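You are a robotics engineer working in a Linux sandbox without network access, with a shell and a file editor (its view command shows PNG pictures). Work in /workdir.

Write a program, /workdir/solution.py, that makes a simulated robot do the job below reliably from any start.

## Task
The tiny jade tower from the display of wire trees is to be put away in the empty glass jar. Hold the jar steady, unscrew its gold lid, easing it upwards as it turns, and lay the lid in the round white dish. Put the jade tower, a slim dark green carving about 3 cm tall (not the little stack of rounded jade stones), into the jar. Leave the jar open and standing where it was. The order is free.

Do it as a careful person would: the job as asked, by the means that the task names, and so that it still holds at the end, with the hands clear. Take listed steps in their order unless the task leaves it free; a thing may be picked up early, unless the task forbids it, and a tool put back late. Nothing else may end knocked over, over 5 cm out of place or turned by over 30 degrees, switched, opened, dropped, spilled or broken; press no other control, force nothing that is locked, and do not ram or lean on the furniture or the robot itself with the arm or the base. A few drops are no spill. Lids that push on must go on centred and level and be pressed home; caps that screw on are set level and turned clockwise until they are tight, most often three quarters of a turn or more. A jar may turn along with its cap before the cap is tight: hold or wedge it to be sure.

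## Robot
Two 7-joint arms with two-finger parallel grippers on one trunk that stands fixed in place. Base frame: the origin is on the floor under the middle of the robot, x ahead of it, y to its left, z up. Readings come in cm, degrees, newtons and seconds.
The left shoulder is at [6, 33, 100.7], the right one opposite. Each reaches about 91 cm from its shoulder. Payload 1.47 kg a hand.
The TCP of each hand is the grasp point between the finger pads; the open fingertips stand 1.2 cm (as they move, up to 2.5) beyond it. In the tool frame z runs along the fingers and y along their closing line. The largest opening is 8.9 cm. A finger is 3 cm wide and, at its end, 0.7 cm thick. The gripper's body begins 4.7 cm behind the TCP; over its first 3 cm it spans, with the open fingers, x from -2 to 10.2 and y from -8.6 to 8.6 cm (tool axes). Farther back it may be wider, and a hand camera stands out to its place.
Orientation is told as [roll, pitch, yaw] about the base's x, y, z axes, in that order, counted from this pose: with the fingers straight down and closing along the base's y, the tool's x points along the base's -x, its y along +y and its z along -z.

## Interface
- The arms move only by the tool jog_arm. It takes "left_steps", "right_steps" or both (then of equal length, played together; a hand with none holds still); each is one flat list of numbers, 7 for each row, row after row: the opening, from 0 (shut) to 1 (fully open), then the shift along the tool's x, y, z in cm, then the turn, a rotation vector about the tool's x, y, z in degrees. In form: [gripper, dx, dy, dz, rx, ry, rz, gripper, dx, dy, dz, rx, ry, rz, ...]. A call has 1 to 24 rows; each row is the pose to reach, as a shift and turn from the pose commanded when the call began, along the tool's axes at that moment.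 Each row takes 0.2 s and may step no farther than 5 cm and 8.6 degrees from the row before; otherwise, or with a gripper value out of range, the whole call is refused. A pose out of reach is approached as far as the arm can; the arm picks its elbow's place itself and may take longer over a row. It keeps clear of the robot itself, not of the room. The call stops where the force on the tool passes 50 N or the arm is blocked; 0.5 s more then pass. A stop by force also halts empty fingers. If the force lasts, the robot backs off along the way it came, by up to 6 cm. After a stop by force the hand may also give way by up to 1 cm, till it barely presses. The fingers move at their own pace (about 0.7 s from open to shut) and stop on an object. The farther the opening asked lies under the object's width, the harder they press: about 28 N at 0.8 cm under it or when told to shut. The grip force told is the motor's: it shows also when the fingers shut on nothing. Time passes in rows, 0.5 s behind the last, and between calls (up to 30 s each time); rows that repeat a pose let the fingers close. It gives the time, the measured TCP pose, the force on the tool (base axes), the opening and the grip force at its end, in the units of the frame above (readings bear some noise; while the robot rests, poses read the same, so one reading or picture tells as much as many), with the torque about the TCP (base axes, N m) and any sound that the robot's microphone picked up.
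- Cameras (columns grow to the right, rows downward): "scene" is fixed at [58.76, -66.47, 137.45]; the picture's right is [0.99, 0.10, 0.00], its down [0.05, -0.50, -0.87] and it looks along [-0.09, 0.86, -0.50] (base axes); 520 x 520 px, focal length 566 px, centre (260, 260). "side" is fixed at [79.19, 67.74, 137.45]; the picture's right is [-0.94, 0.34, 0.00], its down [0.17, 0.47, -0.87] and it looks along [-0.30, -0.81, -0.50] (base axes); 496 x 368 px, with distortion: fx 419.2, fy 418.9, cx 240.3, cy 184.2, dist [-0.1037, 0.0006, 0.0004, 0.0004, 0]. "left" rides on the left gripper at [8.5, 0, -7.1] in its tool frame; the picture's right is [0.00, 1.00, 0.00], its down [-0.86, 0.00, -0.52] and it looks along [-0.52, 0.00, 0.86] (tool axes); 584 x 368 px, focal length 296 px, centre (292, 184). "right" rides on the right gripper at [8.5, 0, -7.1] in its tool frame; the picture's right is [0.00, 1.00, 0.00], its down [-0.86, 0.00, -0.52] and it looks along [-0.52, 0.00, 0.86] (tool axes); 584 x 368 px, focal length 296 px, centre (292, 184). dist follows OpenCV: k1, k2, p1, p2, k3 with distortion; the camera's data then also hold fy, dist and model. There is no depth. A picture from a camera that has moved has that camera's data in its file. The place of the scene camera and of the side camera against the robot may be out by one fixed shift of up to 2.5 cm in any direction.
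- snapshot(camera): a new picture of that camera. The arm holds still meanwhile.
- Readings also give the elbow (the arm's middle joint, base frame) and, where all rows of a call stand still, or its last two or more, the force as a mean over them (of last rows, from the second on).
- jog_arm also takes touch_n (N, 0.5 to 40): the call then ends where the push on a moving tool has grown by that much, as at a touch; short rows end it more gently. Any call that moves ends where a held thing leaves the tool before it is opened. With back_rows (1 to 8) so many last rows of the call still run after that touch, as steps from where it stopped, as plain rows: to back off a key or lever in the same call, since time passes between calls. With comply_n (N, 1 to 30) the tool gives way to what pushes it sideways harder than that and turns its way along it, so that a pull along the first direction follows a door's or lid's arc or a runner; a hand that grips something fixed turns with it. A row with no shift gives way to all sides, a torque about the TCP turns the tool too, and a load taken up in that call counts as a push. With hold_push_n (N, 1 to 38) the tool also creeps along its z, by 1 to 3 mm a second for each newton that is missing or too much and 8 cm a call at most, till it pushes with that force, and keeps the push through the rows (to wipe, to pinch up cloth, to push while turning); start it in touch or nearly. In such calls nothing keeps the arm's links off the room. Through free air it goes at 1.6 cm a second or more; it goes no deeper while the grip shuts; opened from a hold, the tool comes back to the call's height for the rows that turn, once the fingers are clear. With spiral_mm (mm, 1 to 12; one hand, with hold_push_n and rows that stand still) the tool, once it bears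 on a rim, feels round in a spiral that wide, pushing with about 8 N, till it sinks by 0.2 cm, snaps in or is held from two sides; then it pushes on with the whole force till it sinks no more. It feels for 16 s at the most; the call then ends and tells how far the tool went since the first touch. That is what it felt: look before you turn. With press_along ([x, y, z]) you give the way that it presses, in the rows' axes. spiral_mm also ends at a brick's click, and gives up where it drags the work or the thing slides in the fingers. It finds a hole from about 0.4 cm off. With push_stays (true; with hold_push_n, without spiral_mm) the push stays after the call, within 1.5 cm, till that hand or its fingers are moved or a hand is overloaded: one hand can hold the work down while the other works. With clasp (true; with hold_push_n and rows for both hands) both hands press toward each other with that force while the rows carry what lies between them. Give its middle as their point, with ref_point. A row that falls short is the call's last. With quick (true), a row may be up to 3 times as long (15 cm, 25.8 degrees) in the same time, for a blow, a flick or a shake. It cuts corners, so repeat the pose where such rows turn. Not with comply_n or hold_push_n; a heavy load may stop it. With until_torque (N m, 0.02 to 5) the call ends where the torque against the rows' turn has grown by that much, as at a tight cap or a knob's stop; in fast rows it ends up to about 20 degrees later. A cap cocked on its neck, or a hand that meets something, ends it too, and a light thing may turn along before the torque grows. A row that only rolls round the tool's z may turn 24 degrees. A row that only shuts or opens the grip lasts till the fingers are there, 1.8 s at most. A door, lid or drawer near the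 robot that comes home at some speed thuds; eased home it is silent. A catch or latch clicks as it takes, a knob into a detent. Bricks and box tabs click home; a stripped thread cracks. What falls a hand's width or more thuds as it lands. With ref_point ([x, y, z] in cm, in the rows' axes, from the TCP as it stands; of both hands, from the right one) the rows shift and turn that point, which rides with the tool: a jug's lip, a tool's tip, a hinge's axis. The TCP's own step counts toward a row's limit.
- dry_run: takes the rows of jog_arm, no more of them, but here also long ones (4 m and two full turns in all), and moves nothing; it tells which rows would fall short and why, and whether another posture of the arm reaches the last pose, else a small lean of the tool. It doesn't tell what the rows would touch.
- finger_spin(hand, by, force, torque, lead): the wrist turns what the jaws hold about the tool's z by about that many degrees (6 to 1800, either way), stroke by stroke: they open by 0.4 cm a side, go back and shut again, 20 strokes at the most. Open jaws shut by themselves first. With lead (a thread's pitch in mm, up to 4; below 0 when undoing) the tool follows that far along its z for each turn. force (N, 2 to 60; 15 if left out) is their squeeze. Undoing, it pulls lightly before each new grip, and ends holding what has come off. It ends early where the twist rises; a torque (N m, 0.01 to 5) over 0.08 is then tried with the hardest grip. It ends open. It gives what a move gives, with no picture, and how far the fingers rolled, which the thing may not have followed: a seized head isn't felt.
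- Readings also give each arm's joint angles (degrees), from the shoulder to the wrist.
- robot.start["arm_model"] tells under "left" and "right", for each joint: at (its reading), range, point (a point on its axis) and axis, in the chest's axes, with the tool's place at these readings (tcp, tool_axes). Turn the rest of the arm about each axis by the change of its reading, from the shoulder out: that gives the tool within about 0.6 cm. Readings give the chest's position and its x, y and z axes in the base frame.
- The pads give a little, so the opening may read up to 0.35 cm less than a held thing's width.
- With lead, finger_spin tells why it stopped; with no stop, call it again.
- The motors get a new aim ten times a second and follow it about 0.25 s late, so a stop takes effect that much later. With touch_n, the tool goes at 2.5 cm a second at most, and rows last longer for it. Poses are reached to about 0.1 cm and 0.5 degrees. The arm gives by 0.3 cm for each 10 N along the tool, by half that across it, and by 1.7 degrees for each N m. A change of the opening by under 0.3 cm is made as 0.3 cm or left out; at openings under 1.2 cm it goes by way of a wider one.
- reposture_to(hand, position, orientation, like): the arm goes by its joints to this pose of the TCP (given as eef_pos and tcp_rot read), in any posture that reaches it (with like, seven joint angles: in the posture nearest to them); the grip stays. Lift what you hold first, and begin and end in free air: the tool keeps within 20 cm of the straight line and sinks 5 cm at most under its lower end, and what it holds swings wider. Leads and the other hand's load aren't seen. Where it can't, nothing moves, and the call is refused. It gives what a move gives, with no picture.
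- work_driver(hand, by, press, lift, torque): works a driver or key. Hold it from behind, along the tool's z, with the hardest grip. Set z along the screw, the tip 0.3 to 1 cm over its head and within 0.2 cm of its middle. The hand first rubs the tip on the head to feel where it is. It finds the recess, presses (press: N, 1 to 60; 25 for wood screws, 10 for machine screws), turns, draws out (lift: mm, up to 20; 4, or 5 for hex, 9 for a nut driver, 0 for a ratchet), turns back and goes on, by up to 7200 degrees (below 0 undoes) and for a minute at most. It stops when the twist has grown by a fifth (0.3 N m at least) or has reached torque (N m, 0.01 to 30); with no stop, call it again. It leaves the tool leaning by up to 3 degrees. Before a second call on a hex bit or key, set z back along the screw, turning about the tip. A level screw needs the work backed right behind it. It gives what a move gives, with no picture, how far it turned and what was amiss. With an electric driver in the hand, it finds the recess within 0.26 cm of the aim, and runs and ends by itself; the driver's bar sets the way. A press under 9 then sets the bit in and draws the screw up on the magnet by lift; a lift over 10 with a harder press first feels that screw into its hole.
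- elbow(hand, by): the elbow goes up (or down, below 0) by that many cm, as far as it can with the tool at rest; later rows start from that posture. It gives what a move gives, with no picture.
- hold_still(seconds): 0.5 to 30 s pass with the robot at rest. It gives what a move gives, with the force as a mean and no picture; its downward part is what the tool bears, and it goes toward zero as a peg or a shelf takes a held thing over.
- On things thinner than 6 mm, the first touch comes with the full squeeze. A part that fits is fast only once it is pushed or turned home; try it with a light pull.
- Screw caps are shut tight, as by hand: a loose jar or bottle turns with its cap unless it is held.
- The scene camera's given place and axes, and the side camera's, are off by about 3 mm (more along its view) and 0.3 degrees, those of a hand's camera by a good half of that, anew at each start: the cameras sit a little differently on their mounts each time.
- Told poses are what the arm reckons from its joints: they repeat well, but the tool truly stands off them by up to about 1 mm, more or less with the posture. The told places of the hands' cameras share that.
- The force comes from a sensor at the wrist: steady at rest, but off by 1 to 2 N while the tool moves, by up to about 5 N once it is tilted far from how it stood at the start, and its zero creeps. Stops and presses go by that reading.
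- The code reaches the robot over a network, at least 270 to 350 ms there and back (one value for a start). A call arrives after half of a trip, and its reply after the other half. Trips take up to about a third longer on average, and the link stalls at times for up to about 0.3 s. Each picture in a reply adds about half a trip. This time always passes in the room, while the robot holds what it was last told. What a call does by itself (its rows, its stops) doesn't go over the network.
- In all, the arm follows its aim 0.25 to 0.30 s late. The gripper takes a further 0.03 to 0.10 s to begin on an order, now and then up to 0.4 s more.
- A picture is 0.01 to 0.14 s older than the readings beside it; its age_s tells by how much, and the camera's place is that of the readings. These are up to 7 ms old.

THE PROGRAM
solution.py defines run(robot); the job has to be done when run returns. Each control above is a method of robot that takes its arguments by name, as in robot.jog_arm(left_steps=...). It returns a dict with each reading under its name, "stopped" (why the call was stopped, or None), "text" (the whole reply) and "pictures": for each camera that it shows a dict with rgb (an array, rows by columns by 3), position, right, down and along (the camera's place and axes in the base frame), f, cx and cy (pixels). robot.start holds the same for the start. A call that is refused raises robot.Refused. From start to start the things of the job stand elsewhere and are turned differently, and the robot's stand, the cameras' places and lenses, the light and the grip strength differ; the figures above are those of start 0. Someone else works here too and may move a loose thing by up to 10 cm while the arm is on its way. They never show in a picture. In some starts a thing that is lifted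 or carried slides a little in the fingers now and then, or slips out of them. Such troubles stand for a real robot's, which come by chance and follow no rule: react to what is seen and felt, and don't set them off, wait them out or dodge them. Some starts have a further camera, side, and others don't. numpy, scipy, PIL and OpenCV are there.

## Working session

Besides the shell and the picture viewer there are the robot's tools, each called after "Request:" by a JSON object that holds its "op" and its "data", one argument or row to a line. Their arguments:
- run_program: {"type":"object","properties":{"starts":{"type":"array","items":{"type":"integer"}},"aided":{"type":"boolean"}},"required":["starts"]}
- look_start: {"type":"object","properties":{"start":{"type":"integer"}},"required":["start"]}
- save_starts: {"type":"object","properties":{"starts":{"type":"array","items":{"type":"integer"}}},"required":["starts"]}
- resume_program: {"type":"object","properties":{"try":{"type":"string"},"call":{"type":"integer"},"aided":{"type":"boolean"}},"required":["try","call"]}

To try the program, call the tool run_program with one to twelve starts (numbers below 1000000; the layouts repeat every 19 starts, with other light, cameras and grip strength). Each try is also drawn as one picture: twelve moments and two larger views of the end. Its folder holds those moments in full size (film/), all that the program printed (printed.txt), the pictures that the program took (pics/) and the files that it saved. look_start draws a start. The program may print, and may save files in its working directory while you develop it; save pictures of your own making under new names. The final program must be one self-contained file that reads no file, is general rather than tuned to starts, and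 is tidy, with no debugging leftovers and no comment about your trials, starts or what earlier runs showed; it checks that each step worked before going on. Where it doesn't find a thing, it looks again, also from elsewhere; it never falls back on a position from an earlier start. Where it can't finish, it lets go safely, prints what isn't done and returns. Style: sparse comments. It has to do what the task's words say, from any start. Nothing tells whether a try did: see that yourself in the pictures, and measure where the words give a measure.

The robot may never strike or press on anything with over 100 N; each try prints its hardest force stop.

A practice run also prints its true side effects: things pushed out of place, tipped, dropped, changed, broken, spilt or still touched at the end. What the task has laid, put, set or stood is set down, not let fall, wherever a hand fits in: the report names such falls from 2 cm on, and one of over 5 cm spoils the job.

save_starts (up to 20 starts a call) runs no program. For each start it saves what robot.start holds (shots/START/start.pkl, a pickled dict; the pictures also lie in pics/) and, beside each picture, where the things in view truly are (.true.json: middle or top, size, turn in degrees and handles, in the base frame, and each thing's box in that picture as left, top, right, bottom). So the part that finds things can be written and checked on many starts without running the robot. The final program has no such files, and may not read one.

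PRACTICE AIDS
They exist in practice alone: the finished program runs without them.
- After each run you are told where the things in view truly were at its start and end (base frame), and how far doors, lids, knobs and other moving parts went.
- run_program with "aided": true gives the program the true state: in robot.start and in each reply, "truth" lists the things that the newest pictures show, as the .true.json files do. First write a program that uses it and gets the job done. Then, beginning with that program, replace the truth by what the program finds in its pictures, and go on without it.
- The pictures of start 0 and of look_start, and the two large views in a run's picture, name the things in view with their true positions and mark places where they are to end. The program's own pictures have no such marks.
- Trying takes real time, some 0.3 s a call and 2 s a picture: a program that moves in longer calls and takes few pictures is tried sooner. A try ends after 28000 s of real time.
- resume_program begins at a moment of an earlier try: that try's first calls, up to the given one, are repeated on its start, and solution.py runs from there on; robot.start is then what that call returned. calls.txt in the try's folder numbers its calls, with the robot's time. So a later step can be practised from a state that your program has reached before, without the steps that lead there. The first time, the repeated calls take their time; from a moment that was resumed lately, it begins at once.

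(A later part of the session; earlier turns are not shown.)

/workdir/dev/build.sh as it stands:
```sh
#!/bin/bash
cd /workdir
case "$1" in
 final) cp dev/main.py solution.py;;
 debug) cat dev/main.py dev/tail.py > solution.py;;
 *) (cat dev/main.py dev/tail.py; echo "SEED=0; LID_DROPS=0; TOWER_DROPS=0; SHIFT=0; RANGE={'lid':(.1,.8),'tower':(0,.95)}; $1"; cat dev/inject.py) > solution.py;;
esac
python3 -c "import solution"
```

```bash
cd /workdir && for r in 021_start138 021_start134; do echo == $r; grep -n "left the tool\|closed" runs/$r/notes.txt | cut -c1-150; done; awk '/^[0-9]+ /{n=$1} n>=100 && n<=180' runs/021_start138/notes.txt | sed -E -e 's/put_lid_away\///; s/put_tower_away\///; s/ jog_arm//; s/\/move / /' -e 's/ (dish|lid)=\[[^]]*\],[0-9]*//g' -e 's/ q \[[^]]*\]//' | cut -c1-190
```

```text
== 021_start138
131:109 t=205.1 jog_arm put_tower_away/pick_tower/take_flat/move r [48.72, 13.96, 93.84] [0.2, 0.2, -75.1] gap 0.0 F [-0.1, -0.1, 0.9] q [35.9, 35.2, 
174:146 t=281.2 jog_arm withdraw/back_off/rise/move l [46.98, 29.67, 88.51] [0.0, -29.9, -109.5] gap 0.0 F [-0.2, 0.3, -0.2] q [-22.4, 5.6, 14.1, 126.
== 021_start134
107:88 t=161.1 jog_arm put_tower_away/drop_tower/approach/move r [49.94, 20.02, 94.3] [-0.1, 0.1, -64.9] gap 0.0 F [0.4, 0.0, 0.3] q [52.9, 52.8, -6.6
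100 t=188.8 pick_tower/approach/approach/travel r [48.88, 13.86, 93.68] [0.1, 0.0, -75.1] gap 2.79 F [-0.4, 0.1, -0.3] 
101 t=188.8 snapshot pick_tower/approach/approach right  jar=[40.5, 27.2, 82.6],0 tower=[48.8, 13.9, 78.6],91
      sight: True
102 t=194.8 pick_tower/approach/approach r [48.61, 14.03, 83.85] [0.0, 0.0, -75.0] gap 2.79 F [-0.3, 0.1, 0.1] 
103 t=194.8 snapshot pick_tower/approach/approach right  jar=[40.5, 27.2, 82.6],0 tower=[48.8, 13.9, 78.6],91
      sight: True
104 t=197.3 pick_tower/take_flat/feel r [48.74, 14.01, 81.13] [0.0, 0.0, -75.1] gap 2.79 F [-0.4, -0.1, 0.4] 
105 t=199.2 pick_tower/take_flat/feel r [48.67, 13.97, 80.52] [0.0, 0.0, -75.1] gap 2.79 F [-0.1, -0.1, 0.9] stopped in row 6 (right hand): the force on the tool changed by as much as was as
106 t=200.5 pick_tower/take_flat/feel r [48.68, 13.97, 80.52] [0.0, 0.0, -75.1] gap 2.79 F [-0.1, -0.1, 0.6] stopped in row 2 (right hand): the force on the tool changed by as much as was as
107 t=201.6 pick_tower/take_flat r [48.68, 13.95, 80.72] [0.1, 0.0, -75.1] gap 2.79 F [-0.5, -0.1, -0.2] 
108 t=203.0 pick_tower/take_flat/grasp/set_fingers r [48.69, 13.95, 80.71] [0.1, 0.0, -75.1] gap 1.2 F [-0.5, -0.1, -0.1] 
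109 t=205.1 pick_tower/take_flat r [48.72, 13.96, 93.84] [0.2, 0.2, -75.1] gap 0.0 F [-0.1, -0.1, 0.9] stopped in row 7 (right hand): the held thing left the tool; the commanded pose is now 
110 t=206.1 withdraw/back_off/rise r [48.66, 13.95, 94.91] [0.2, 0.2, -75.0] gap 0.0 F [-0.2, -0.3, -0.4] 
111 t=209.0 withdraw/park/travel r [45.96, -20.02, 106.06] [0.0, -15.0, -4.8] gap 8.88 F [-0.5, 0.2, -0.1] 
112 t=211.3 find_tower/views_of/travel r [42.4, 5.3, 94.98] [-0.1, -10.0, 27.7] gap 8.88 F [-0.6, -0.1, -0.1] 
113 t=211.3 snapshot find_tower/views_of right  jar=[40.5, 27.2, 82.6],0 tower=[50.7, 17.7, 78.6],92
114 t=213.2 find_tower/views_of/travel r [38.29, 16.47, 95.05] [0.0, -9.8, 12.0] gap 8.88 F [-0.2, -0.4, 0.1] 
115 t=213.2 snapshot find_tower/views_of right  jar=[40.5, 27.2, 82.6],0 tower=[50.7, 17.7, 78.6],92
      find: True [50.28 17.85 79.18] [-0.09  1.    0.  ]
116 t=219.6 pick_tower/approach/approach/travel r [41.55, 12.78, 96.99] [1.1, 2.9, -149.4] gap 2.85 F [-0.2, 0.2, 0.0] 
117 t=225.2 pick_tower/approach/approach/travel r [50.29, 17.84, 93.65] [0.0, 0.0, 95.4] gap 2.85 F [-0.5, 0.0, -0.3] 
118 t=225.2 snapshot pick_tower/approach/approach right  jar=[40.5, 27.2, 82.6],0 tower=[50.7, 17.7, 78.6],92
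      sight: True
119 t=231.2 pick_tower/approach/approach r [50.28, 17.93, 83.88] [-0.1, 0.0, 94.9] gap 2.85 F [-0.6, 0.1, -0.1] 
120 t=231.2 snapshot pick_tower/approach/approach right  jar=[40.5, 27.2, 82.6],0 tower=[50.7, 17.7, 78.6],92
      sight: True
121 t=233.7 pick_tower/take_flat/feel r [50.23, 17.81, 81.22] [-0.1, 0.0, 94.9] gap 2.85 F [-0.4, -0.2, 0.0] 
122 t=235.7 pick_tower/take_flat/feel r [50.28, 17.81, 80.53] [-0.1, 0.0, 94.9] gap 2.85 F [-0.5, 0.0, 0.6] stopped in row 5 (right hand): the force on the tool changed by as much as was ask
123 t=237.0 pick_tower/take_flat/feel r [50.28, 17.81, 80.53] [0.0, 0.0, 94.9] gap 2.85 F [-0.4, -0.1, 0.5] stopped in row 2 (right hand): the force on the tool changed by as much as was ask
124 t=238.0 pick_tower/take_flat r [50.31, 17.81, 80.76] [-0.1, 0.0, 94.9] gap 2.85 F [-0.6, 0.1, -0.2] 
125 t=239.5 pick_tower/take_flat/grasp/set_fingers r [50.3, 17.81, 80.74] [-0.1, 0.0, 94.9] gap 1.23 F [-0.5, 0.2, -0.1] 
126 t=241.8 pick_tower/take_flat r [50.35, 17.82, 93.72] [-0.1, 0.0, 94.9] gap 1.23 F [-0.6, 0.3, 0.2] 
127 t=243.1 drop_tower/approach r [48.41, 19.44, 93.83] [-0.1, 0.0, 94.9] gap 1.23 F [-0.5, 0.1, -0.2] 
128 t=244.5 drop_tower/approach/set_fingers r [48.41, 19.44, 93.8] [-0.1, 0.0, 94.9] gap 1.77 F [-0.4, 0.0, 0.0] 
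129 t=246.0 drop_tower/approach/set_fingers r [48.41, 19.43, 93.8] [-0.1, 0.0, 94.9] gap 0.0 F [-0.2, 0.2, 0.2] 
130 t=247.0 withdraw/back_off/rise r [48.4, 19.39, 95.02] [-0.1, 0.0, 94.9] gap 0.0 F [-0.3, -0.1, -0.2] 
131 t=252.8 withdraw/park/travel r [47.07, -3.61, 101.47] [4.4, 5.4, -115.3] gap 8.88 F [-0.7, 0.2, 0.1] 
132 t=256.9 withdraw/park/travel r [45.94, -19.92, 105.97] [-0.1, -15.2, -5.1] gap 8.88 F [-0.6, 0.4, 0.0] 
133 t=258.4 reposture_to withdraw/park/swing r [46.01, -19.99, 106.03] [-0.1, -15.2, -5.1] gap 8.88 F [-0.1, 0.0, -0.2] 
134 t=262.9 find_tower/views_of/travel l [37.72, 20.59, 94.9] [0.2, -9.8, -31.8] gap 8.85 F [0.0, 0.2, 0.5] 
135 t=262.9 snapshot find_tower/views_of left  jar=[40.5, 27.2, 82.6],0 tower=[46.9, 29.4, 78.6],92
136 t=265.5 find_tower/views_of/travel l [48.1, 30.36, 94.98] [-0.1, -10.2, -62.6] gap 8.85 F [0.1, 0.2, 0.2] 
137 t=265.5 snapshot find_tower/views_of left  jar=[40.5, 27.2, 82.6],0 tower=[46.9, 29.4, 78.6],92
      find: True [46.82 29.13 78.49] [-0.33 -0.91  0.26]
138 t=268.5 pick_tower/approach/approach/travel l [46.95, 29.51, 94.01] [0.1, -30.0, -110.3] gap 2.85 F [0.0, 0.2, 0.1] 
139 t=268.5 snapshot pick_tower/approach/approach left  jar=[40.5, 27.2, 82.6],0 tower=[46.9, 29.4, 78.6],92
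      sight: True
140 t=273.6 pick_tower/approach/approach l [46.95, 29.52, 84.28] [0.0, -30.0, -110.1] gap 2.85 F [-0.3, 0.1, -0.1] 
141 t=273.6 snapshot pick_tower/approach/approach left  jar=[40.5, 27.2, 82.6],0 tower=[46.9, 29.4, 78.6],92
      sight: True
142 t=276.1 pick_tower/take_flat/feel l [47.0, 29.59, 81.7] [0.0, -30.0, -109.6] gap 2.85 F [-0.3, 0.3, -0.1] 
143 t=277.4 pick_tower/take_flat/feel l [47.05, 29.59, 81.54] [0.0, -29.8, -109.6] gap 2.85 F [-0.2, -0.3, 0.3] stopped in row 3 (left hand): the force on the tool changed by as much as was 
144 t=278.4 pick_tower/take_flat l [47.02, 29.62, 81.8] [0.0, -30.0, -109.6] gap 2.85 F [-0.2, 0.0, -0.2] 
145 t=280.1 pick_tower/take_flat/grasp/set_fingers l [47.1, 29.64, 81.95] [0.1, -29.9, -109.6] gap 0.0 F [-0.2, 0.5, 3.2] 
146 t=281.2 withdraw/back_off/rise l [46.98, 29.67, 88.51] [0.0, -29.9, -109.5] gap 0.0 F [-0.2, 0.3, -0.2] stopped in row 2 (left hand): the held thing left the tool; the commanded pose is 
147 t=283.7 withdraw/park/travel l [47.93, 56.03, 106.01] [0.0, -0.4, -95.2] gap 8.88 F [0.0, 0.3, -0.1] 
148 t=286.3 search/travel l [37.24, 29.59, 105.7] [0.7, 0.3, -34.0] gap 8.88 F [0.5, 0.7, -0.4] 
149 t=286.3 snapshot search left  jar=[40.5, 27.2, 82.6],0 tower=[47.1, 29.4, 78.6],92
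      match: open jar 0.70 [40.3  27.15 86.  ]
150 t=288.7 search/travel l [43.84, 47.28, 105.99] [-0.3, -0.1, -6.8] gap 8.88 F [-0.1, 0.2, 0.3] 
151 t=288.7 snapshot search left  jar=[40.5, 27.2, 82.6],0 tower=[47.1, 29.4, 78.6],92
      match: dish 0.92 [47.8 46.6 83.1]
152 t=291.4 find_tower/views_of/travel l [36.85, 33.45, 94.95] [0.0, -9.7, -49.5] gap 8.88 F [0.1, 0.0, 0.4] 
153 t=291.4 snapshot find_tower/views_of left  jar=[40.5, 27.2, 82.6],0 tower=[47.1, 29.4, 78.6],92
154 t=293.5 find_tower/views_of/travel l [47.06, 39.96, 95.05] [-0.1, -10.0, -65.5] gap 8.88 F [-0.1, 0.2, 0.1] 
155 t=293.5 snapshot find_tower/views_of left  jar=[40.5, 27.2, 82.6],0 tower=[47.1, 29.4, 78.6],92
      find: True [46.87 29.14 78.56] [-0.17 -0.98  0.  ]
156 t=299.9 pick_tower/approach/approach/travel l [47.05, 32.8, 97.0] [31.4, 17.7, 145.8] gap 2.76 F [0.3, 0.6, -0.4] 
157 t=302.7 pick_tower/approach/approach/travel l [46.99, 29.96, 93.92] [0.1, 45.0, 80.3] gap 2.76 F [0.1, 0.1, -0.3] 
158 t=302.7 snapshot pick_tower/approach/approach left  jar=[40.5, 27.2, 82.6],0 tower=[47.1, 29.4, 78.6],92
      sight: True
159 t=307.8 pick_tower/approach/approach l [47.05, 29.96, 84.24] [0.3, 45.0, 80.4] gap 2.76 F [-0.1, -0.1, -0.1] 
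160 t=307.8 snapshot pick_tower/approach/approach left  jar=[40.5, 27.2, 82.6],0 tower=[47.1, 29.4, 78.6],92
      sight: True
161 t=310.3 pick_tower/take_flat/feel l [47.11, 30.04, 81.53] [-0.2, 45.1, 79.8] gap 2.76 F [0.0, 0.0, -0.3] 
162 t=312.3 pick_tower/take_flat/feel l [46.95, 30.03, 80.82] [-0.1, 45.1, 79.9] gap 2.76 F [-0.2, 0.0, 0.2] stopped in row 6 (left hand): the force on the tool changed by as much as was ask
163 t=313.6 pick_tower/take_flat/feel l [46.96, 30.02, 80.83] [-0.2, 45.1, 79.8] gap 2.76 F [-0.3, 0.3, -0.1] stopped in row 2 (left hand): the force on the tool changed by as much as was as
164 t=314.7 pick_tower/take_flat l [46.96, 30.03, 81.04] [-0.2, 45.0, 79.8] gap 2.76 F [0.0, 0.2, -0.2] 
165 t=316.1 pick_tower/take_flat/grasp/set_fingers l [46.96, 30.02, 81.03] [-0.2, 45.0, 79.8] gap 1.17 F [-0.1, 0.1, -0.3] 
166 t=318.3 pick_tower/take_flat l [46.91, 30.01, 93.98] [-0.1, 45.0, 79.8] gap 1.11 F [-0.2, 0.1, -0.7] 
167 t=324.0 drop_tower/approach/approach/travel l [41.56, 28.84, 97.05] [17.1, -12.7, -120.3] gap 1.11 F [0.3, 0.3, -0.1] 
168 t=327.7 drop_tower/approach/approach/travel l [38.52, 28.18, 94.68] [0.0, -24.9, -29.4] gap 1.11 F [0.2, 0.0, 0.5] 
169 t=327.7 snapshot drop_tower/approach/approach left  jar=[40.5, 27.2, 82.6],0 tower=[40.4, 27.1, 93.0],21
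      match: open jar 0.59 [40.15 27.25 86.  ]
170 t=330.2 drop_tower/approach/approach l [38.46, 28.18, 91.79] [0.1, -24.9, -29.5] gap 1.11 F [0.3, 0.1, 0.4] 
171 t=330.2 snapshot drop_tower/approach/approach left  jar=[40.5, 27.2, 82.6],0 tower=[40.3, 27.1, 90.1],21
      match: open jar 0.48 [40.   27.35 86.  ]
172 t=333.2 drop_tower/feel l [38.48, 28.22, 90.04] [0.0, -24.9, -29.9] gap 1.11 F [0.2, 0.2, 0.4] stopped in row 9 (left hand): the force on the tool changed by as much as was asked; the co
173 t=334.5 drop_tower/feel l [38.48, 28.23, 90.04] [0.0, -24.9, -29.9] gap 1.11 F [0.2, 0.2, 0.6] stopped in row 2 (left hand): the force on the tool changed by as much as was asked; the co
174 t=335.9 drop_tower/release/set_fingers l [38.48, 28.22, 90.04] [0.0, -24.9, -30.0] gap 1.53 F [0.3, 0.1, 0.6] 
175 t=337.1 drop_tower/rise l [38.36, 28.25, 96.32] [0.2, -25.1, -29.9] gap 1.53 F [0.2, 0.1, 0.4] 
176 t=338.9 tower_in_jar/overlook/approach/approach/travel l [45.01, 24.46, 95.86] [0.0, 0.0, -29.9] gap 8.88 F [0.1, 0.2, 0.4] 
177 t=338.9 snapshot tower_in_jar/overlook/approach/approach left  jar=[40.5, 27.2, 82.6],0 tower=[41.2, 26.9, 79.0],92
      match: open jar 0.81 [40.4 27.1 86. ]
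      area 2.71
178 t=340.5 withdraw/back_off/rise l [44.95, 24.52, 97.03] [0.0, -0.1, -29.9] gap 8.88 F [0.2, 0.3, 0.1] 
179 t=343.2 withdraw/park/travel l [48.07, 56.02, 105.99] [-0.1, -0.4, -95.2] gap 8.88 F [0.3, -0.1, 0.7] 
180 t=344.9 reposture_to withdraw/park/swing l [48.04, 55.97, 106.02] [0.1, 0.1, -95.0] gap 8.88 F [0.2, 0.4, 0.3] 
```

```bash
cd /workdir && dev/build.sh final && awk 'length>120' solution.py | wc -l && (python3 -m pyflakes solution.py 2>&1 | head); grep -n "truth\|open(\|pickle\|INJECT" solution.py; grep -n "#" solution.py
```

```text
0
python3.13: No module named pyflakes
17:# Keep-out cylinders round the tower's foot: its stone, the round of wood, crowns, trunks and a row of low plants.
35:# Geometry
98:# Pictures
183:        # Share of the circle along which the picture has an edge that runs with it.
277:# Arms
475:# The job
494:    # Looking and planning
592:        # Holding the jar, or a long turn of the wrist, leaves the arm in another posture.
611:    # The lid
644:                # Ease off the push, then slide the jar back to where it was gripped.
654:        # The left hand's camera swings to and fro on the side away from the right hand.
755:    # The tower
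803:            # Standing: take the upper half, coming in level, below the crowns of the trees.
867:    # Letting go and trying again
```

Request:
{"op": "run_program", "data": {
  "starts": [200,201,202,203,204,205,206,207,208,209,210,211]
}}

```text
start 200: the program ran to its end; ended at 206 s after 100 calls; force stops 0; side effects: none; picture: runs/022_start200/film.png
truly, at the start (base frame, cm): empty bead jar middle [41.3, 21.5, 82.6], turned -100.0 degrees; bead dish middle [47.2, 43.9, 80.6], turned -147.0 degrees; jade carving middle [77.0, -10.8, 85.4], turned -90.0 degrees; lid of the empty bead jar middle [41.3, 21.5, 86.9], turned -100.0 degrees
truly, at the end (base frame, cm): empty bead jar middle [41.0, 21.5, 82.6], turned -99.0 degrees; bead dish middle [47.1, 43.8, 80.6], turned -147.0 degrees; jade carving middle [41.1, 23.1, 79.0], turned -84.0 degrees; lid of the empty bead jar middle [47.1, 43.8, 79.4], turned 178.0 degrees; trailing bead plant middle [75.3, 50.3, 83.7], turned -90.0 degrees; white pitted pebble middle [76.8, -10.9, 82.2], turned -90.0 degrees; lacy copper tree middle [80.1, 61.1, 84.6], turned -90.0 degrees; flat copper tree middle [75.8, 38.9, 82.1], turned -90.0 degrees; coiled wire willow middle [79.7, -12.9, 90.3], turned -90.0 degrees; bead lavender pot middle [75.7, -2.7, 83.3], turned -90.0 degrees; mixed chip tree middle [86.0, 48.3, 84.3], turned -90.0 degrees
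Problem: the right hand lost what it held.
Done: the lid is in the dish and the tower in the jar.

start 201: the program ran to its end; ended at 151 s after 80 calls; force stops 0; side effects: none; picture: runs/022_start201/film.png
truly, at the start (base frame, cm): empty bead jar middle [53.2, -2.6, 82.6], turned 18.0 degrees; bead dish middle [47.9, 46.9, 80.6], turned 143.0 degrees; jade carving middle [77.0, -5.8, 85.4], turned -90.0 degrees; lid of the empty bead jar middle [53.2, -2.6, 86.9], turned 18.0 degrees
truly, at the end (base frame, cm): empty bead jar middle [53.0, -2.7, 82.6], turned 13.0 degrees; bead dish middle [48.0, 46.8, 80.6], turned 144.0 degrees; jade carving middle [51.8, -2.5, 79.0], turned -24.0 degrees; lid of the empty bead jar middle [48.0, 46.8, 79.4], turned -60.0 degrees; trailing bead plant middle [75.3, 55.3, 83.7], turned -90.0 degrees; flat copper tree middle [75.8, 43.9, 82.1], turned -90.0 degrees; lacy copper tree middle [80.1, 66.1, 84.6], turned -90.0 degrees; white pitted pebble middle [76.8, -5.9, 82.2], turned -90.0 degrees; coiled wire willow middle [79.7, -7.9, 90.3], turned -90.0 degrees; mixed chip tree middle [86.0, 53.3, 84.3], turned -90.0 degrees; little copper tree middle [76.1, 34.6, 82.0], turned -90.0 degrees; bead lavender pot middle [75.7, 2.3, 83.3], turned -90.0 degrees
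Done: the lid is in the dish and the tower in the jar.

start 202: the program ran to its end; ended at 150 s after 78 calls; force stops 0; side effects: none; picture: runs/022_start202/film.png
truly, at the start (base frame, cm): empty bead jar middle [43.0, 2.5, 82.6], turned 168.0 degrees; bead dish middle [45.1, 48.0, 80.6], turned 21.0 degrees; jade carving middle [77.0, -5.8, 85.4], turned -90.0 degrees; lid of the empty bead jar middle [43.0, 2.5, 86.9], turned 168.0 degrees
truly, at the end (base frame, cm): empty bead jar middle [43.1, 2.5, 82.6], turned 168.0 degrees; bead dish middle [44.7, 48.0, 80.6], turned 21.0 degrees; lid of the empty bead jar middle [44.7, 48.0, 79.4], turned 87.0 degrees; trailing bead plant middle [75.3, 55.3, 83.7], turned -90.0 degrees; flat copper tree middle [75.8, 43.9, 82.1], turned -90.0 degrees; lacy copper tree middle [80.1, 66.1, 84.6], turned -90.0 degrees; white pitted pebble middle [76.8, -5.9, 82.2], turned -90.0 degrees; coiled wire willow middle [79.7, -7.9, 90.3], turned -90.0 degrees; mixed chip tree middle [86.0, 53.3, 84.3], turned -90.0 degrees; little copper tree middle [76.1, 34.6, 82.0], turned -90.0 degrees; bead lavender pot middle [75.7, 2.3, 83.3], turned -90.0 degrees
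Done: the lid is in the dish and the tower in the jar.

start 203: the program ran to its end; ended at 165 s after 84 calls; force stops 0; side effects: none; picture: runs/022_start203/film.png
truly, at the start (base frame, cm): empty bead jar middle [63.6, 15.6, 82.6], turned -138.0 degrees; bead dish middle [50.8, 27.8, 80.6], turned 1.0 degrees; jade carving middle [82.0, -0.8, 85.4], turned -90.0 degrees; lid of the empty bead jar middle [63.6, 15.6, 86.9], turned -138.0 degrees
truly, at the end (base frame, cm): empty bead jar middle [63.6, 15.6, 82.6], turned -138.0 degrees; bead dish middle [50.5, 27.7, 80.6], turned 1.0 degrees; jade carving middle [62.9, 16.4, 79.0], turned -142.0 degrees; lid of the empty bead jar middle [50.6, 27.7, 79.4], turned 141.0 degrees; trailing bead plant middle [80.3, 60.3, 83.7], turned -90.0 degrees; flat copper tree middle [80.8, 48.9, 82.1], turned -90.0 degrees
Done: the lid is in the dish and the tower in the jar.

start 204: the program ran to its end; ended at 147 s after 80 calls; force stops 0; side effects: none; picture: runs/022_start204/film.png
truly, at the start (base frame, cm): empty bead jar middle [55.6, -3.5, 82.6], turned -109.0 degrees; bead dish middle [46.4, 53.8, 80.6], turned 92.0 degrees; jade carving middle [77.0, -0.8, 85.4], turned -90.0 degrees; lid of the empty bead jar middle [55.6, -3.5, 86.9], turned -109.0 degrees
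truly, at the end (base frame, cm): empty bead jar middle [55.6, -3.6, 82.6], turned -108.0 degrees; bead dish middle [46.3, 53.8, 80.6], turned 92.0 degrees; jade carving middle [56.6, -3.5, 79.0], turned -80.0 degrees; lid of the empty bead jar middle [46.2, 53.6, 79.4], turned 172.0 degrees; trailing bead plant middle [75.3, 60.3, 83.7], turned -90.0 degrees; flat copper tree middle [75.8, 48.9, 82.1], turned -90.0 degrees; little copper tree middle [76.1, 39.6, 82.0], turned -90.0 degrees; lacy copper tree middle [80.1, 71.1, 84.6], turned -90.0 degrees; mixed chip tree middle [86.0, 58.3, 84.3], turned -90.0 degrees; white pitted pebble middle [76.8, -0.9, 82.2], turned -90.0 degrees; small bead plant middle [74.2, 31.4, 81.5], turned -90.0 degrees; coiled wire willow middle [79.7, -2.9, 90.3], turned -90.0 degrees
Done: the lid is in the dish and the tower in the jar.

start 205: the program ran to its end; ended at 144 s after 78 calls; force stops 0; side effects: none; picture: runs/022_start205/film.png
truly, at the start (base frame, cm): empty bead jar middle [50.9, 11.4, 82.6], turned -161.0 degrees; bead dish middle [59.0, 30.8, 80.6], turned -165.0 degrees; jade carving middle [77.0, -5.8, 85.4], turned -90.0 degrees; lid of the empty bead jar middle [50.9, 11.4, 86.9], turned -161.0 degrees
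truly, at the end (base frame, cm): empty bead jar middle [50.6, 11.4, 82.6], turned -157.0 degrees; bead dish middle [59.1, 30.8, 80.6], turned -164.0 degrees; jade carving middle [52.3, 11.1, 80.1], turned -63.0 degrees; trailing bead plant middle [75.3, 55.3, 83.7], turned -90.0 degrees; lid of the empty bead jar middle [59.1, 30.8, 79.4], turned 119.0 degrees; flat copper tree middle [75.8, 43.9, 82.1], turned -90.0 degrees; white pitted pebble middle [76.8, -5.9, 82.2], turned -90.0 degrees; coiled wire willow middle [79.7, -7.9, 90.3], turned -90.0 degrees; little copper tree middle [76.1, 34.6, 82.0], turned -90.0 degrees; bead lavender pot middle [75.7, 2.3, 83.3], turned -90.0 degrees
Done: the lid is in the dish and the tower in the jar.

start 206: the program ran to its end; ended at 151 s after 78 calls; force stops 0; side effects: none; picture: runs/022_start206/film.png
truly, at the start (base frame, cm): empty bead jar middle [54.5, 12.5, 82.6], turned -169.0 degrees; bead dish middle [61.2, 26.2, 80.6], turned -50.0 degrees; jade carving middle [82.0, -0.8, 85.4], turned -90.0 degrees; lid of the empty bead jar middle [54.5, 12.5, 86.9], turned -169.0 degrees
truly, at the end (base frame, cm): empty bead jar middle [54.6, 12.4, 82.6], turned -170.0 degrees; bead dish middle [61.0, 26.2, 80.6], turned -50.0 degrees; jade carving middle [54.6, 13.3, 80.0], turned -67.0 degrees; trailing bead plant middle [80.3, 60.3, 83.7], turned -90.0 degrees; lid of the empty bead jar middle [61.0, 26.3, 79.4], turned 109.0 degrees; flat copper tree middle [80.8, 48.9, 82.1], turned -90.0 degrees; little copper tree middle [81.1, 39.7, 82.0], turned -90.0 degrees
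Done: the lid is in the dish and the tower in the jar.

start 207: the program ran to its end; ended at 149 s after 79 calls; force stops 0; side effects: none; picture: runs/022_start207/film.png
truly, at the start (base frame, cm): empty bead jar middle [43.5, 8.3, 82.6], turned 18.0 degrees; bead dish middle [53.1, 51.8, 80.6], turned -140.0 degrees; jade carving middle [77.0, -0.8, 85.4], turned -90.0 degrees; lid of the empty bead jar middle [43.5, 8.3, 86.9], turned 18.0 degrees
truly, at the end (base frame, cm): empty bead jar middle [43.4, 8.2, 82.6], turned 18.0 degrees; bead dish middle [53.1, 51.9, 80.6], turned -140.0 degrees; jade carving middle [43.2, 7.6, 79.0], turned 35.0 degrees; lid of the empty bead jar middle [53.2, 52.0, 79.4], turned -63.0 degrees; trailing bead plant middle [75.3, 60.3, 83.7], turned -90.0 degrees; flat copper tree middle [75.8, 48.9, 82.1], turned -90.0 degrees; little copper tree middle [76.1, 39.6, 82.0], turned -90.0 degrees; lacy copper tree middle [80.1, 71.1, 84.6], turned -90.0 degrees; mixed chip tree middle [86.0, 58.3, 84.3], turned -90.0 degrees; white pitted pebble middle [76.8, -0.9, 82.2], turned -90.0 degrees; small bead plant middle [74.2, 31.4, 81.5], turned -90.0 degrees; coiled wire willow middle [79.7, -2.9, 90.3], turned -90.0 degrees
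Done: the lid is in the dish and the tower in the jar.

start 208: the program ran to its end; ended at 163 s after 80 calls; force stops 0; side effects: none; picture: runs/022_start208/film.png
truly, at the start (base frame, cm): empty bead jar middle [47.6, -13.1, 82.6], turned -150.0 degrees; bead dish middle [45.4, 27.8, 80.6], turned 141.0 degrees; jade carving middle [77.0, -10.8, 85.4], turned -90.0 degrees; lid of the empty bead jar middle [47.6, -13.1, 86.9], turned -150.0 degrees
truly, at the end (base frame, cm): empty bead jar middle [47.4, -13.2, 82.6], turned -149.0 degrees; bead dish middle [45.4, 27.8, 80.6], turned 141.0 degrees; jade carving middle [46.6, -12.0, 79.9], turned -100.0 degrees; trailing bead plant middle [75.3, 50.3, 83.7], turned -90.0 degrees; lid of the empty bead jar middle [45.4, 27.7, 79.4], turned 134.0 degrees; white pitted pebble middle [76.8, -10.9, 82.2], turned -90.0 degrees; flat copper tree middle [75.8, 38.9, 82.1], turned -90.0 degrees; coiled wire willow middle [79.7, -12.9, 90.3], turned -90.0 degrees; bead lavender pot middle [75.7, -2.7, 83.3], turned -90.0 degrees; mixed chip tree middle [86.0, 48.3, 84.3], turned -90.0 degrees
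Done: the lid is in the dish and the tower in the jar.

start 209: the program ran to its end; ended at 157 s after 79 calls; force stops 0; side effects: none; picture: runs/022_start209/film.png
truly, at the start (base frame, cm): empty bead jar middle [61.3, -8.2, 82.6], turned 67.0 degrees; bead dish middle [61.8, 18.7, 80.6], turned -165.0 degrees; jade carving middle [77.0, -5.8, 85.4], turned -90.0 degrees; lid of the empty bead jar middle [61.3, -8.2, 86.9], turned 67.0 degrees
truly, at the end (base frame, cm): empty bead jar middle [61.4, -8.4, 82.6], turned 65.0 degrees; bead dish middle [62.0, 18.8, 80.6], turned -166.0 degrees; jade carving middle [60.5, -7.2, 80.0], turned -95.0 degrees; trailing bead plant middle [75.3, 55.3, 83.7], turned -90.0 degrees; flat copper tree middle [75.8, 43.9, 82.1], turned -90.0 degrees; lacy copper tree middle [80.1, 66.1, 84.6], turned -90.0 degrees; white pitted pebble middle [76.8, -5.9, 82.2], turned -90.0 degrees; coiled wire willow middle [79.7, -7.9, 90.3], turned -90.0 degrees; mixed chip tree middle [86.0, 53.3, 84.3], turned -90.0 degrees; little copper tree middle [76.1, 34.6, 82.0], turned -90.0 degrees; bead lavender pot middle [75.7, 2.3, 83.3], turned -90.0 degrees
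Done: the lid is in the dish and the tower in the jar.

start 210: the program ran to its end; ended at 152 s after 78 calls; force stops 0; side effects: none; picture: runs/022_start210/film.png
truly, at the start (base frame, cm): empty bead jar middle [46.9, 26.9, 82.6], turned -99.0 degrees; bead dish middle [56.5, 45.0, 80.6], turned -114.0 degrees; jade carving middle [77.0, -5.8, 85.4], turned -90.0 degrees; lid of the empty bead jar middle [46.9, 26.9, 86.9], turned -99.0 degrees
truly, at the end (base frame, cm): empty bead jar middle [47.0, 27.0, 82.6], turned -100.0 degrees; bead dish middle [56.3, 44.9, 80.6], turned -114.0 degrees; jade carving middle [46.2, 28.2, 80.0], turned -92.0 degrees; lid of the empty bead jar middle [56.4, 45.0, 79.4], turned 173.0 degrees; trailing bead plant middle [75.3, 55.3, 83.7], turned -90.0 degrees; flat copper tree middle [75.8, 43.9, 82.1], turned -90.0 degrees; lacy copper tree middle [80.1, 66.1, 84.6], turned -90.0 degrees; white pitted pebble middle [76.8, -5.9, 82.2], turned -90.0 degrees; coiled wire willow middle [79.7, -7.9, 90.3], turned -90.0 degrees; mixed chip tree middle [86.0, 53.3, 84.3], turned -90.0 degrees; little copper tree middle [76.1, 34.7, 82.0], turned -90.0 degrees; bead lavender pot middle [75.7, 2.3, 83.3], turned -90.0 degrees
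Done: the lid is in the dish and the tower in the jar.

start 211: the program ran to its end; ended at 148 s after 79 calls; force stops 0; side effects: none; picture: runs/022_start211/film.png
truly, at the start (base frame, cm): empty bead jar middle [52.4, 19.7, 82.6], turned 151.0 degrees; bead dish middle [56.1, 41.0, 80.6], turned -129.0 degrees; jade carving middle [77.0, -10.8, 85.4], turned -90.0 degrees; lid of the empty bead jar middle [52.4, 19.7, 86.9], turned 151.0 degrees
truly, at the end (base frame, cm): empty bead jar middle [52.2, 19.6, 82.6], turned 149.0 degrees; bead dish middle [56.2, 40.9, 80.6], turned -128.0 degrees; jade carving middle [53.4, 19.6, 79.0], turned -89.0 degrees; lid of the empty bead jar middle [56.2, 40.8, 79.4], turned 72.0 degrees; trailing bead plant middle [75.3, 50.3, 83.7], turned -90.0 degrees; white pitted pebble middle [76.8, -10.9, 82.2], turned -90.0 degrees; lacy copper tree middle [80.1, 61.1, 84.6], turned -90.0 degrees; flat copper tree middle [75.8, 38.9, 82.1], turned -90.0 degrees; coiled wire willow middle [79.7, -12.9, 90.3], turned -90.0 degrees; bead lavender pot middle [75.7, -2.7, 83.3], turned -90.0 degrees; mixed chip tree middle [86.0, 48.3, 84.3], turned -90.0 degrees
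Done: the lid is in the dish and the tower in the jar.
```

View /workdir/runs/022_start202/film.png

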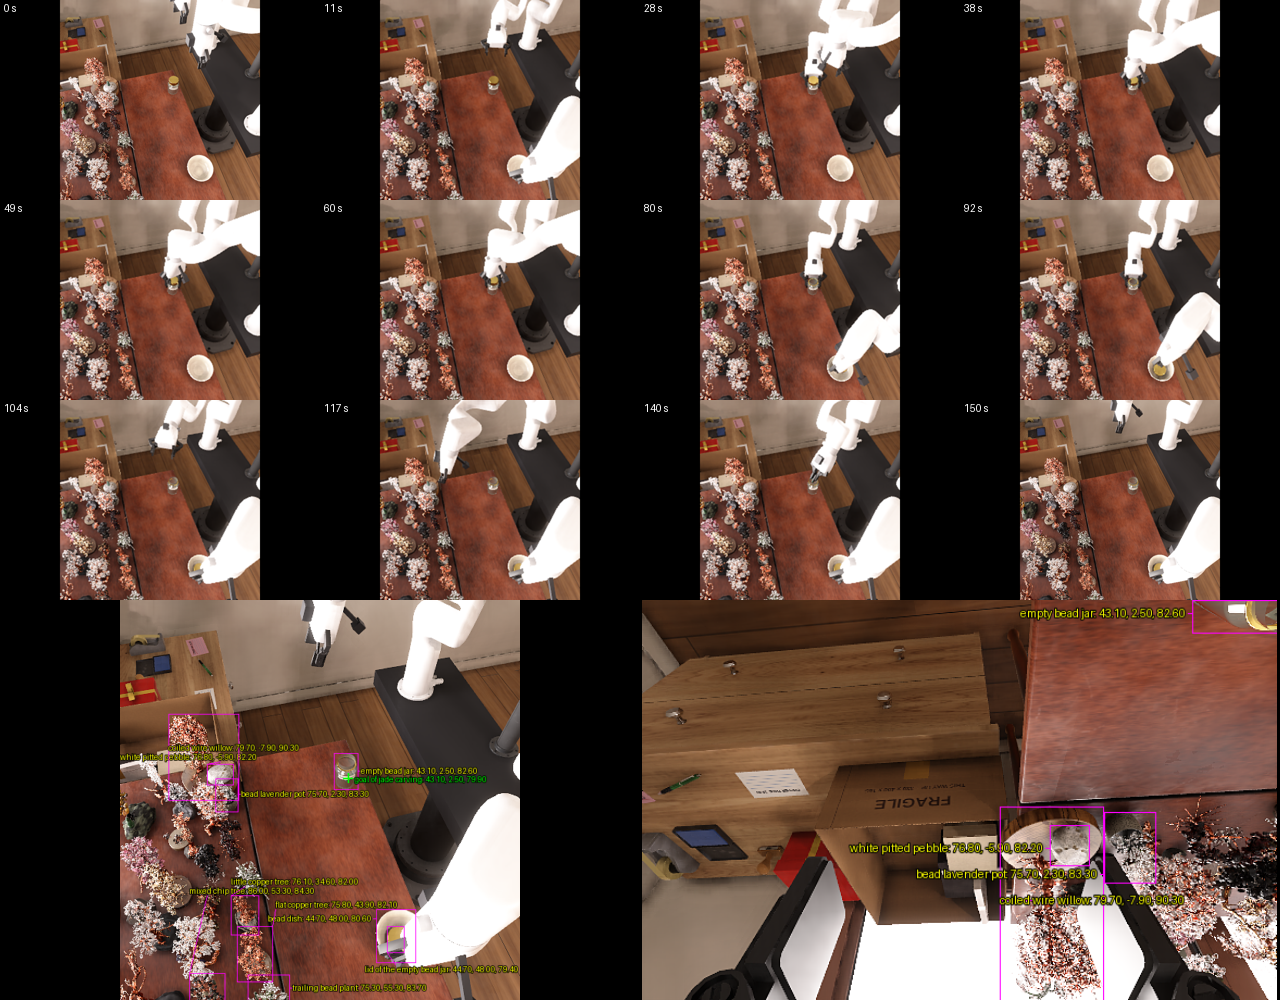

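```bash
cd /workdir && ls runs/022_start202/pics | tail -4; ls runs/022_start202/film; tail -8 runs/022_start202/calls.txt
```

```text
094_right.json
094_right.png
100_right.json
100_right.png
00_0s.png
01_11s.png
02_28s.png
03_38s.png
04_49s.png
05_60s.png
06_80s.png
07_92s.png
08_104s.png
09_117s.png
10_140s.png
11_150s.png
71 136.5 s jog_arm
72 136.9 s snapshot
73 139.8 s jog_arm
74 141.5 s jog_arm
75 143.6 s jog_arm
76 145.7 s jog_arm
77 146.1 s snapshot
78 149.4 s jog_arm
```

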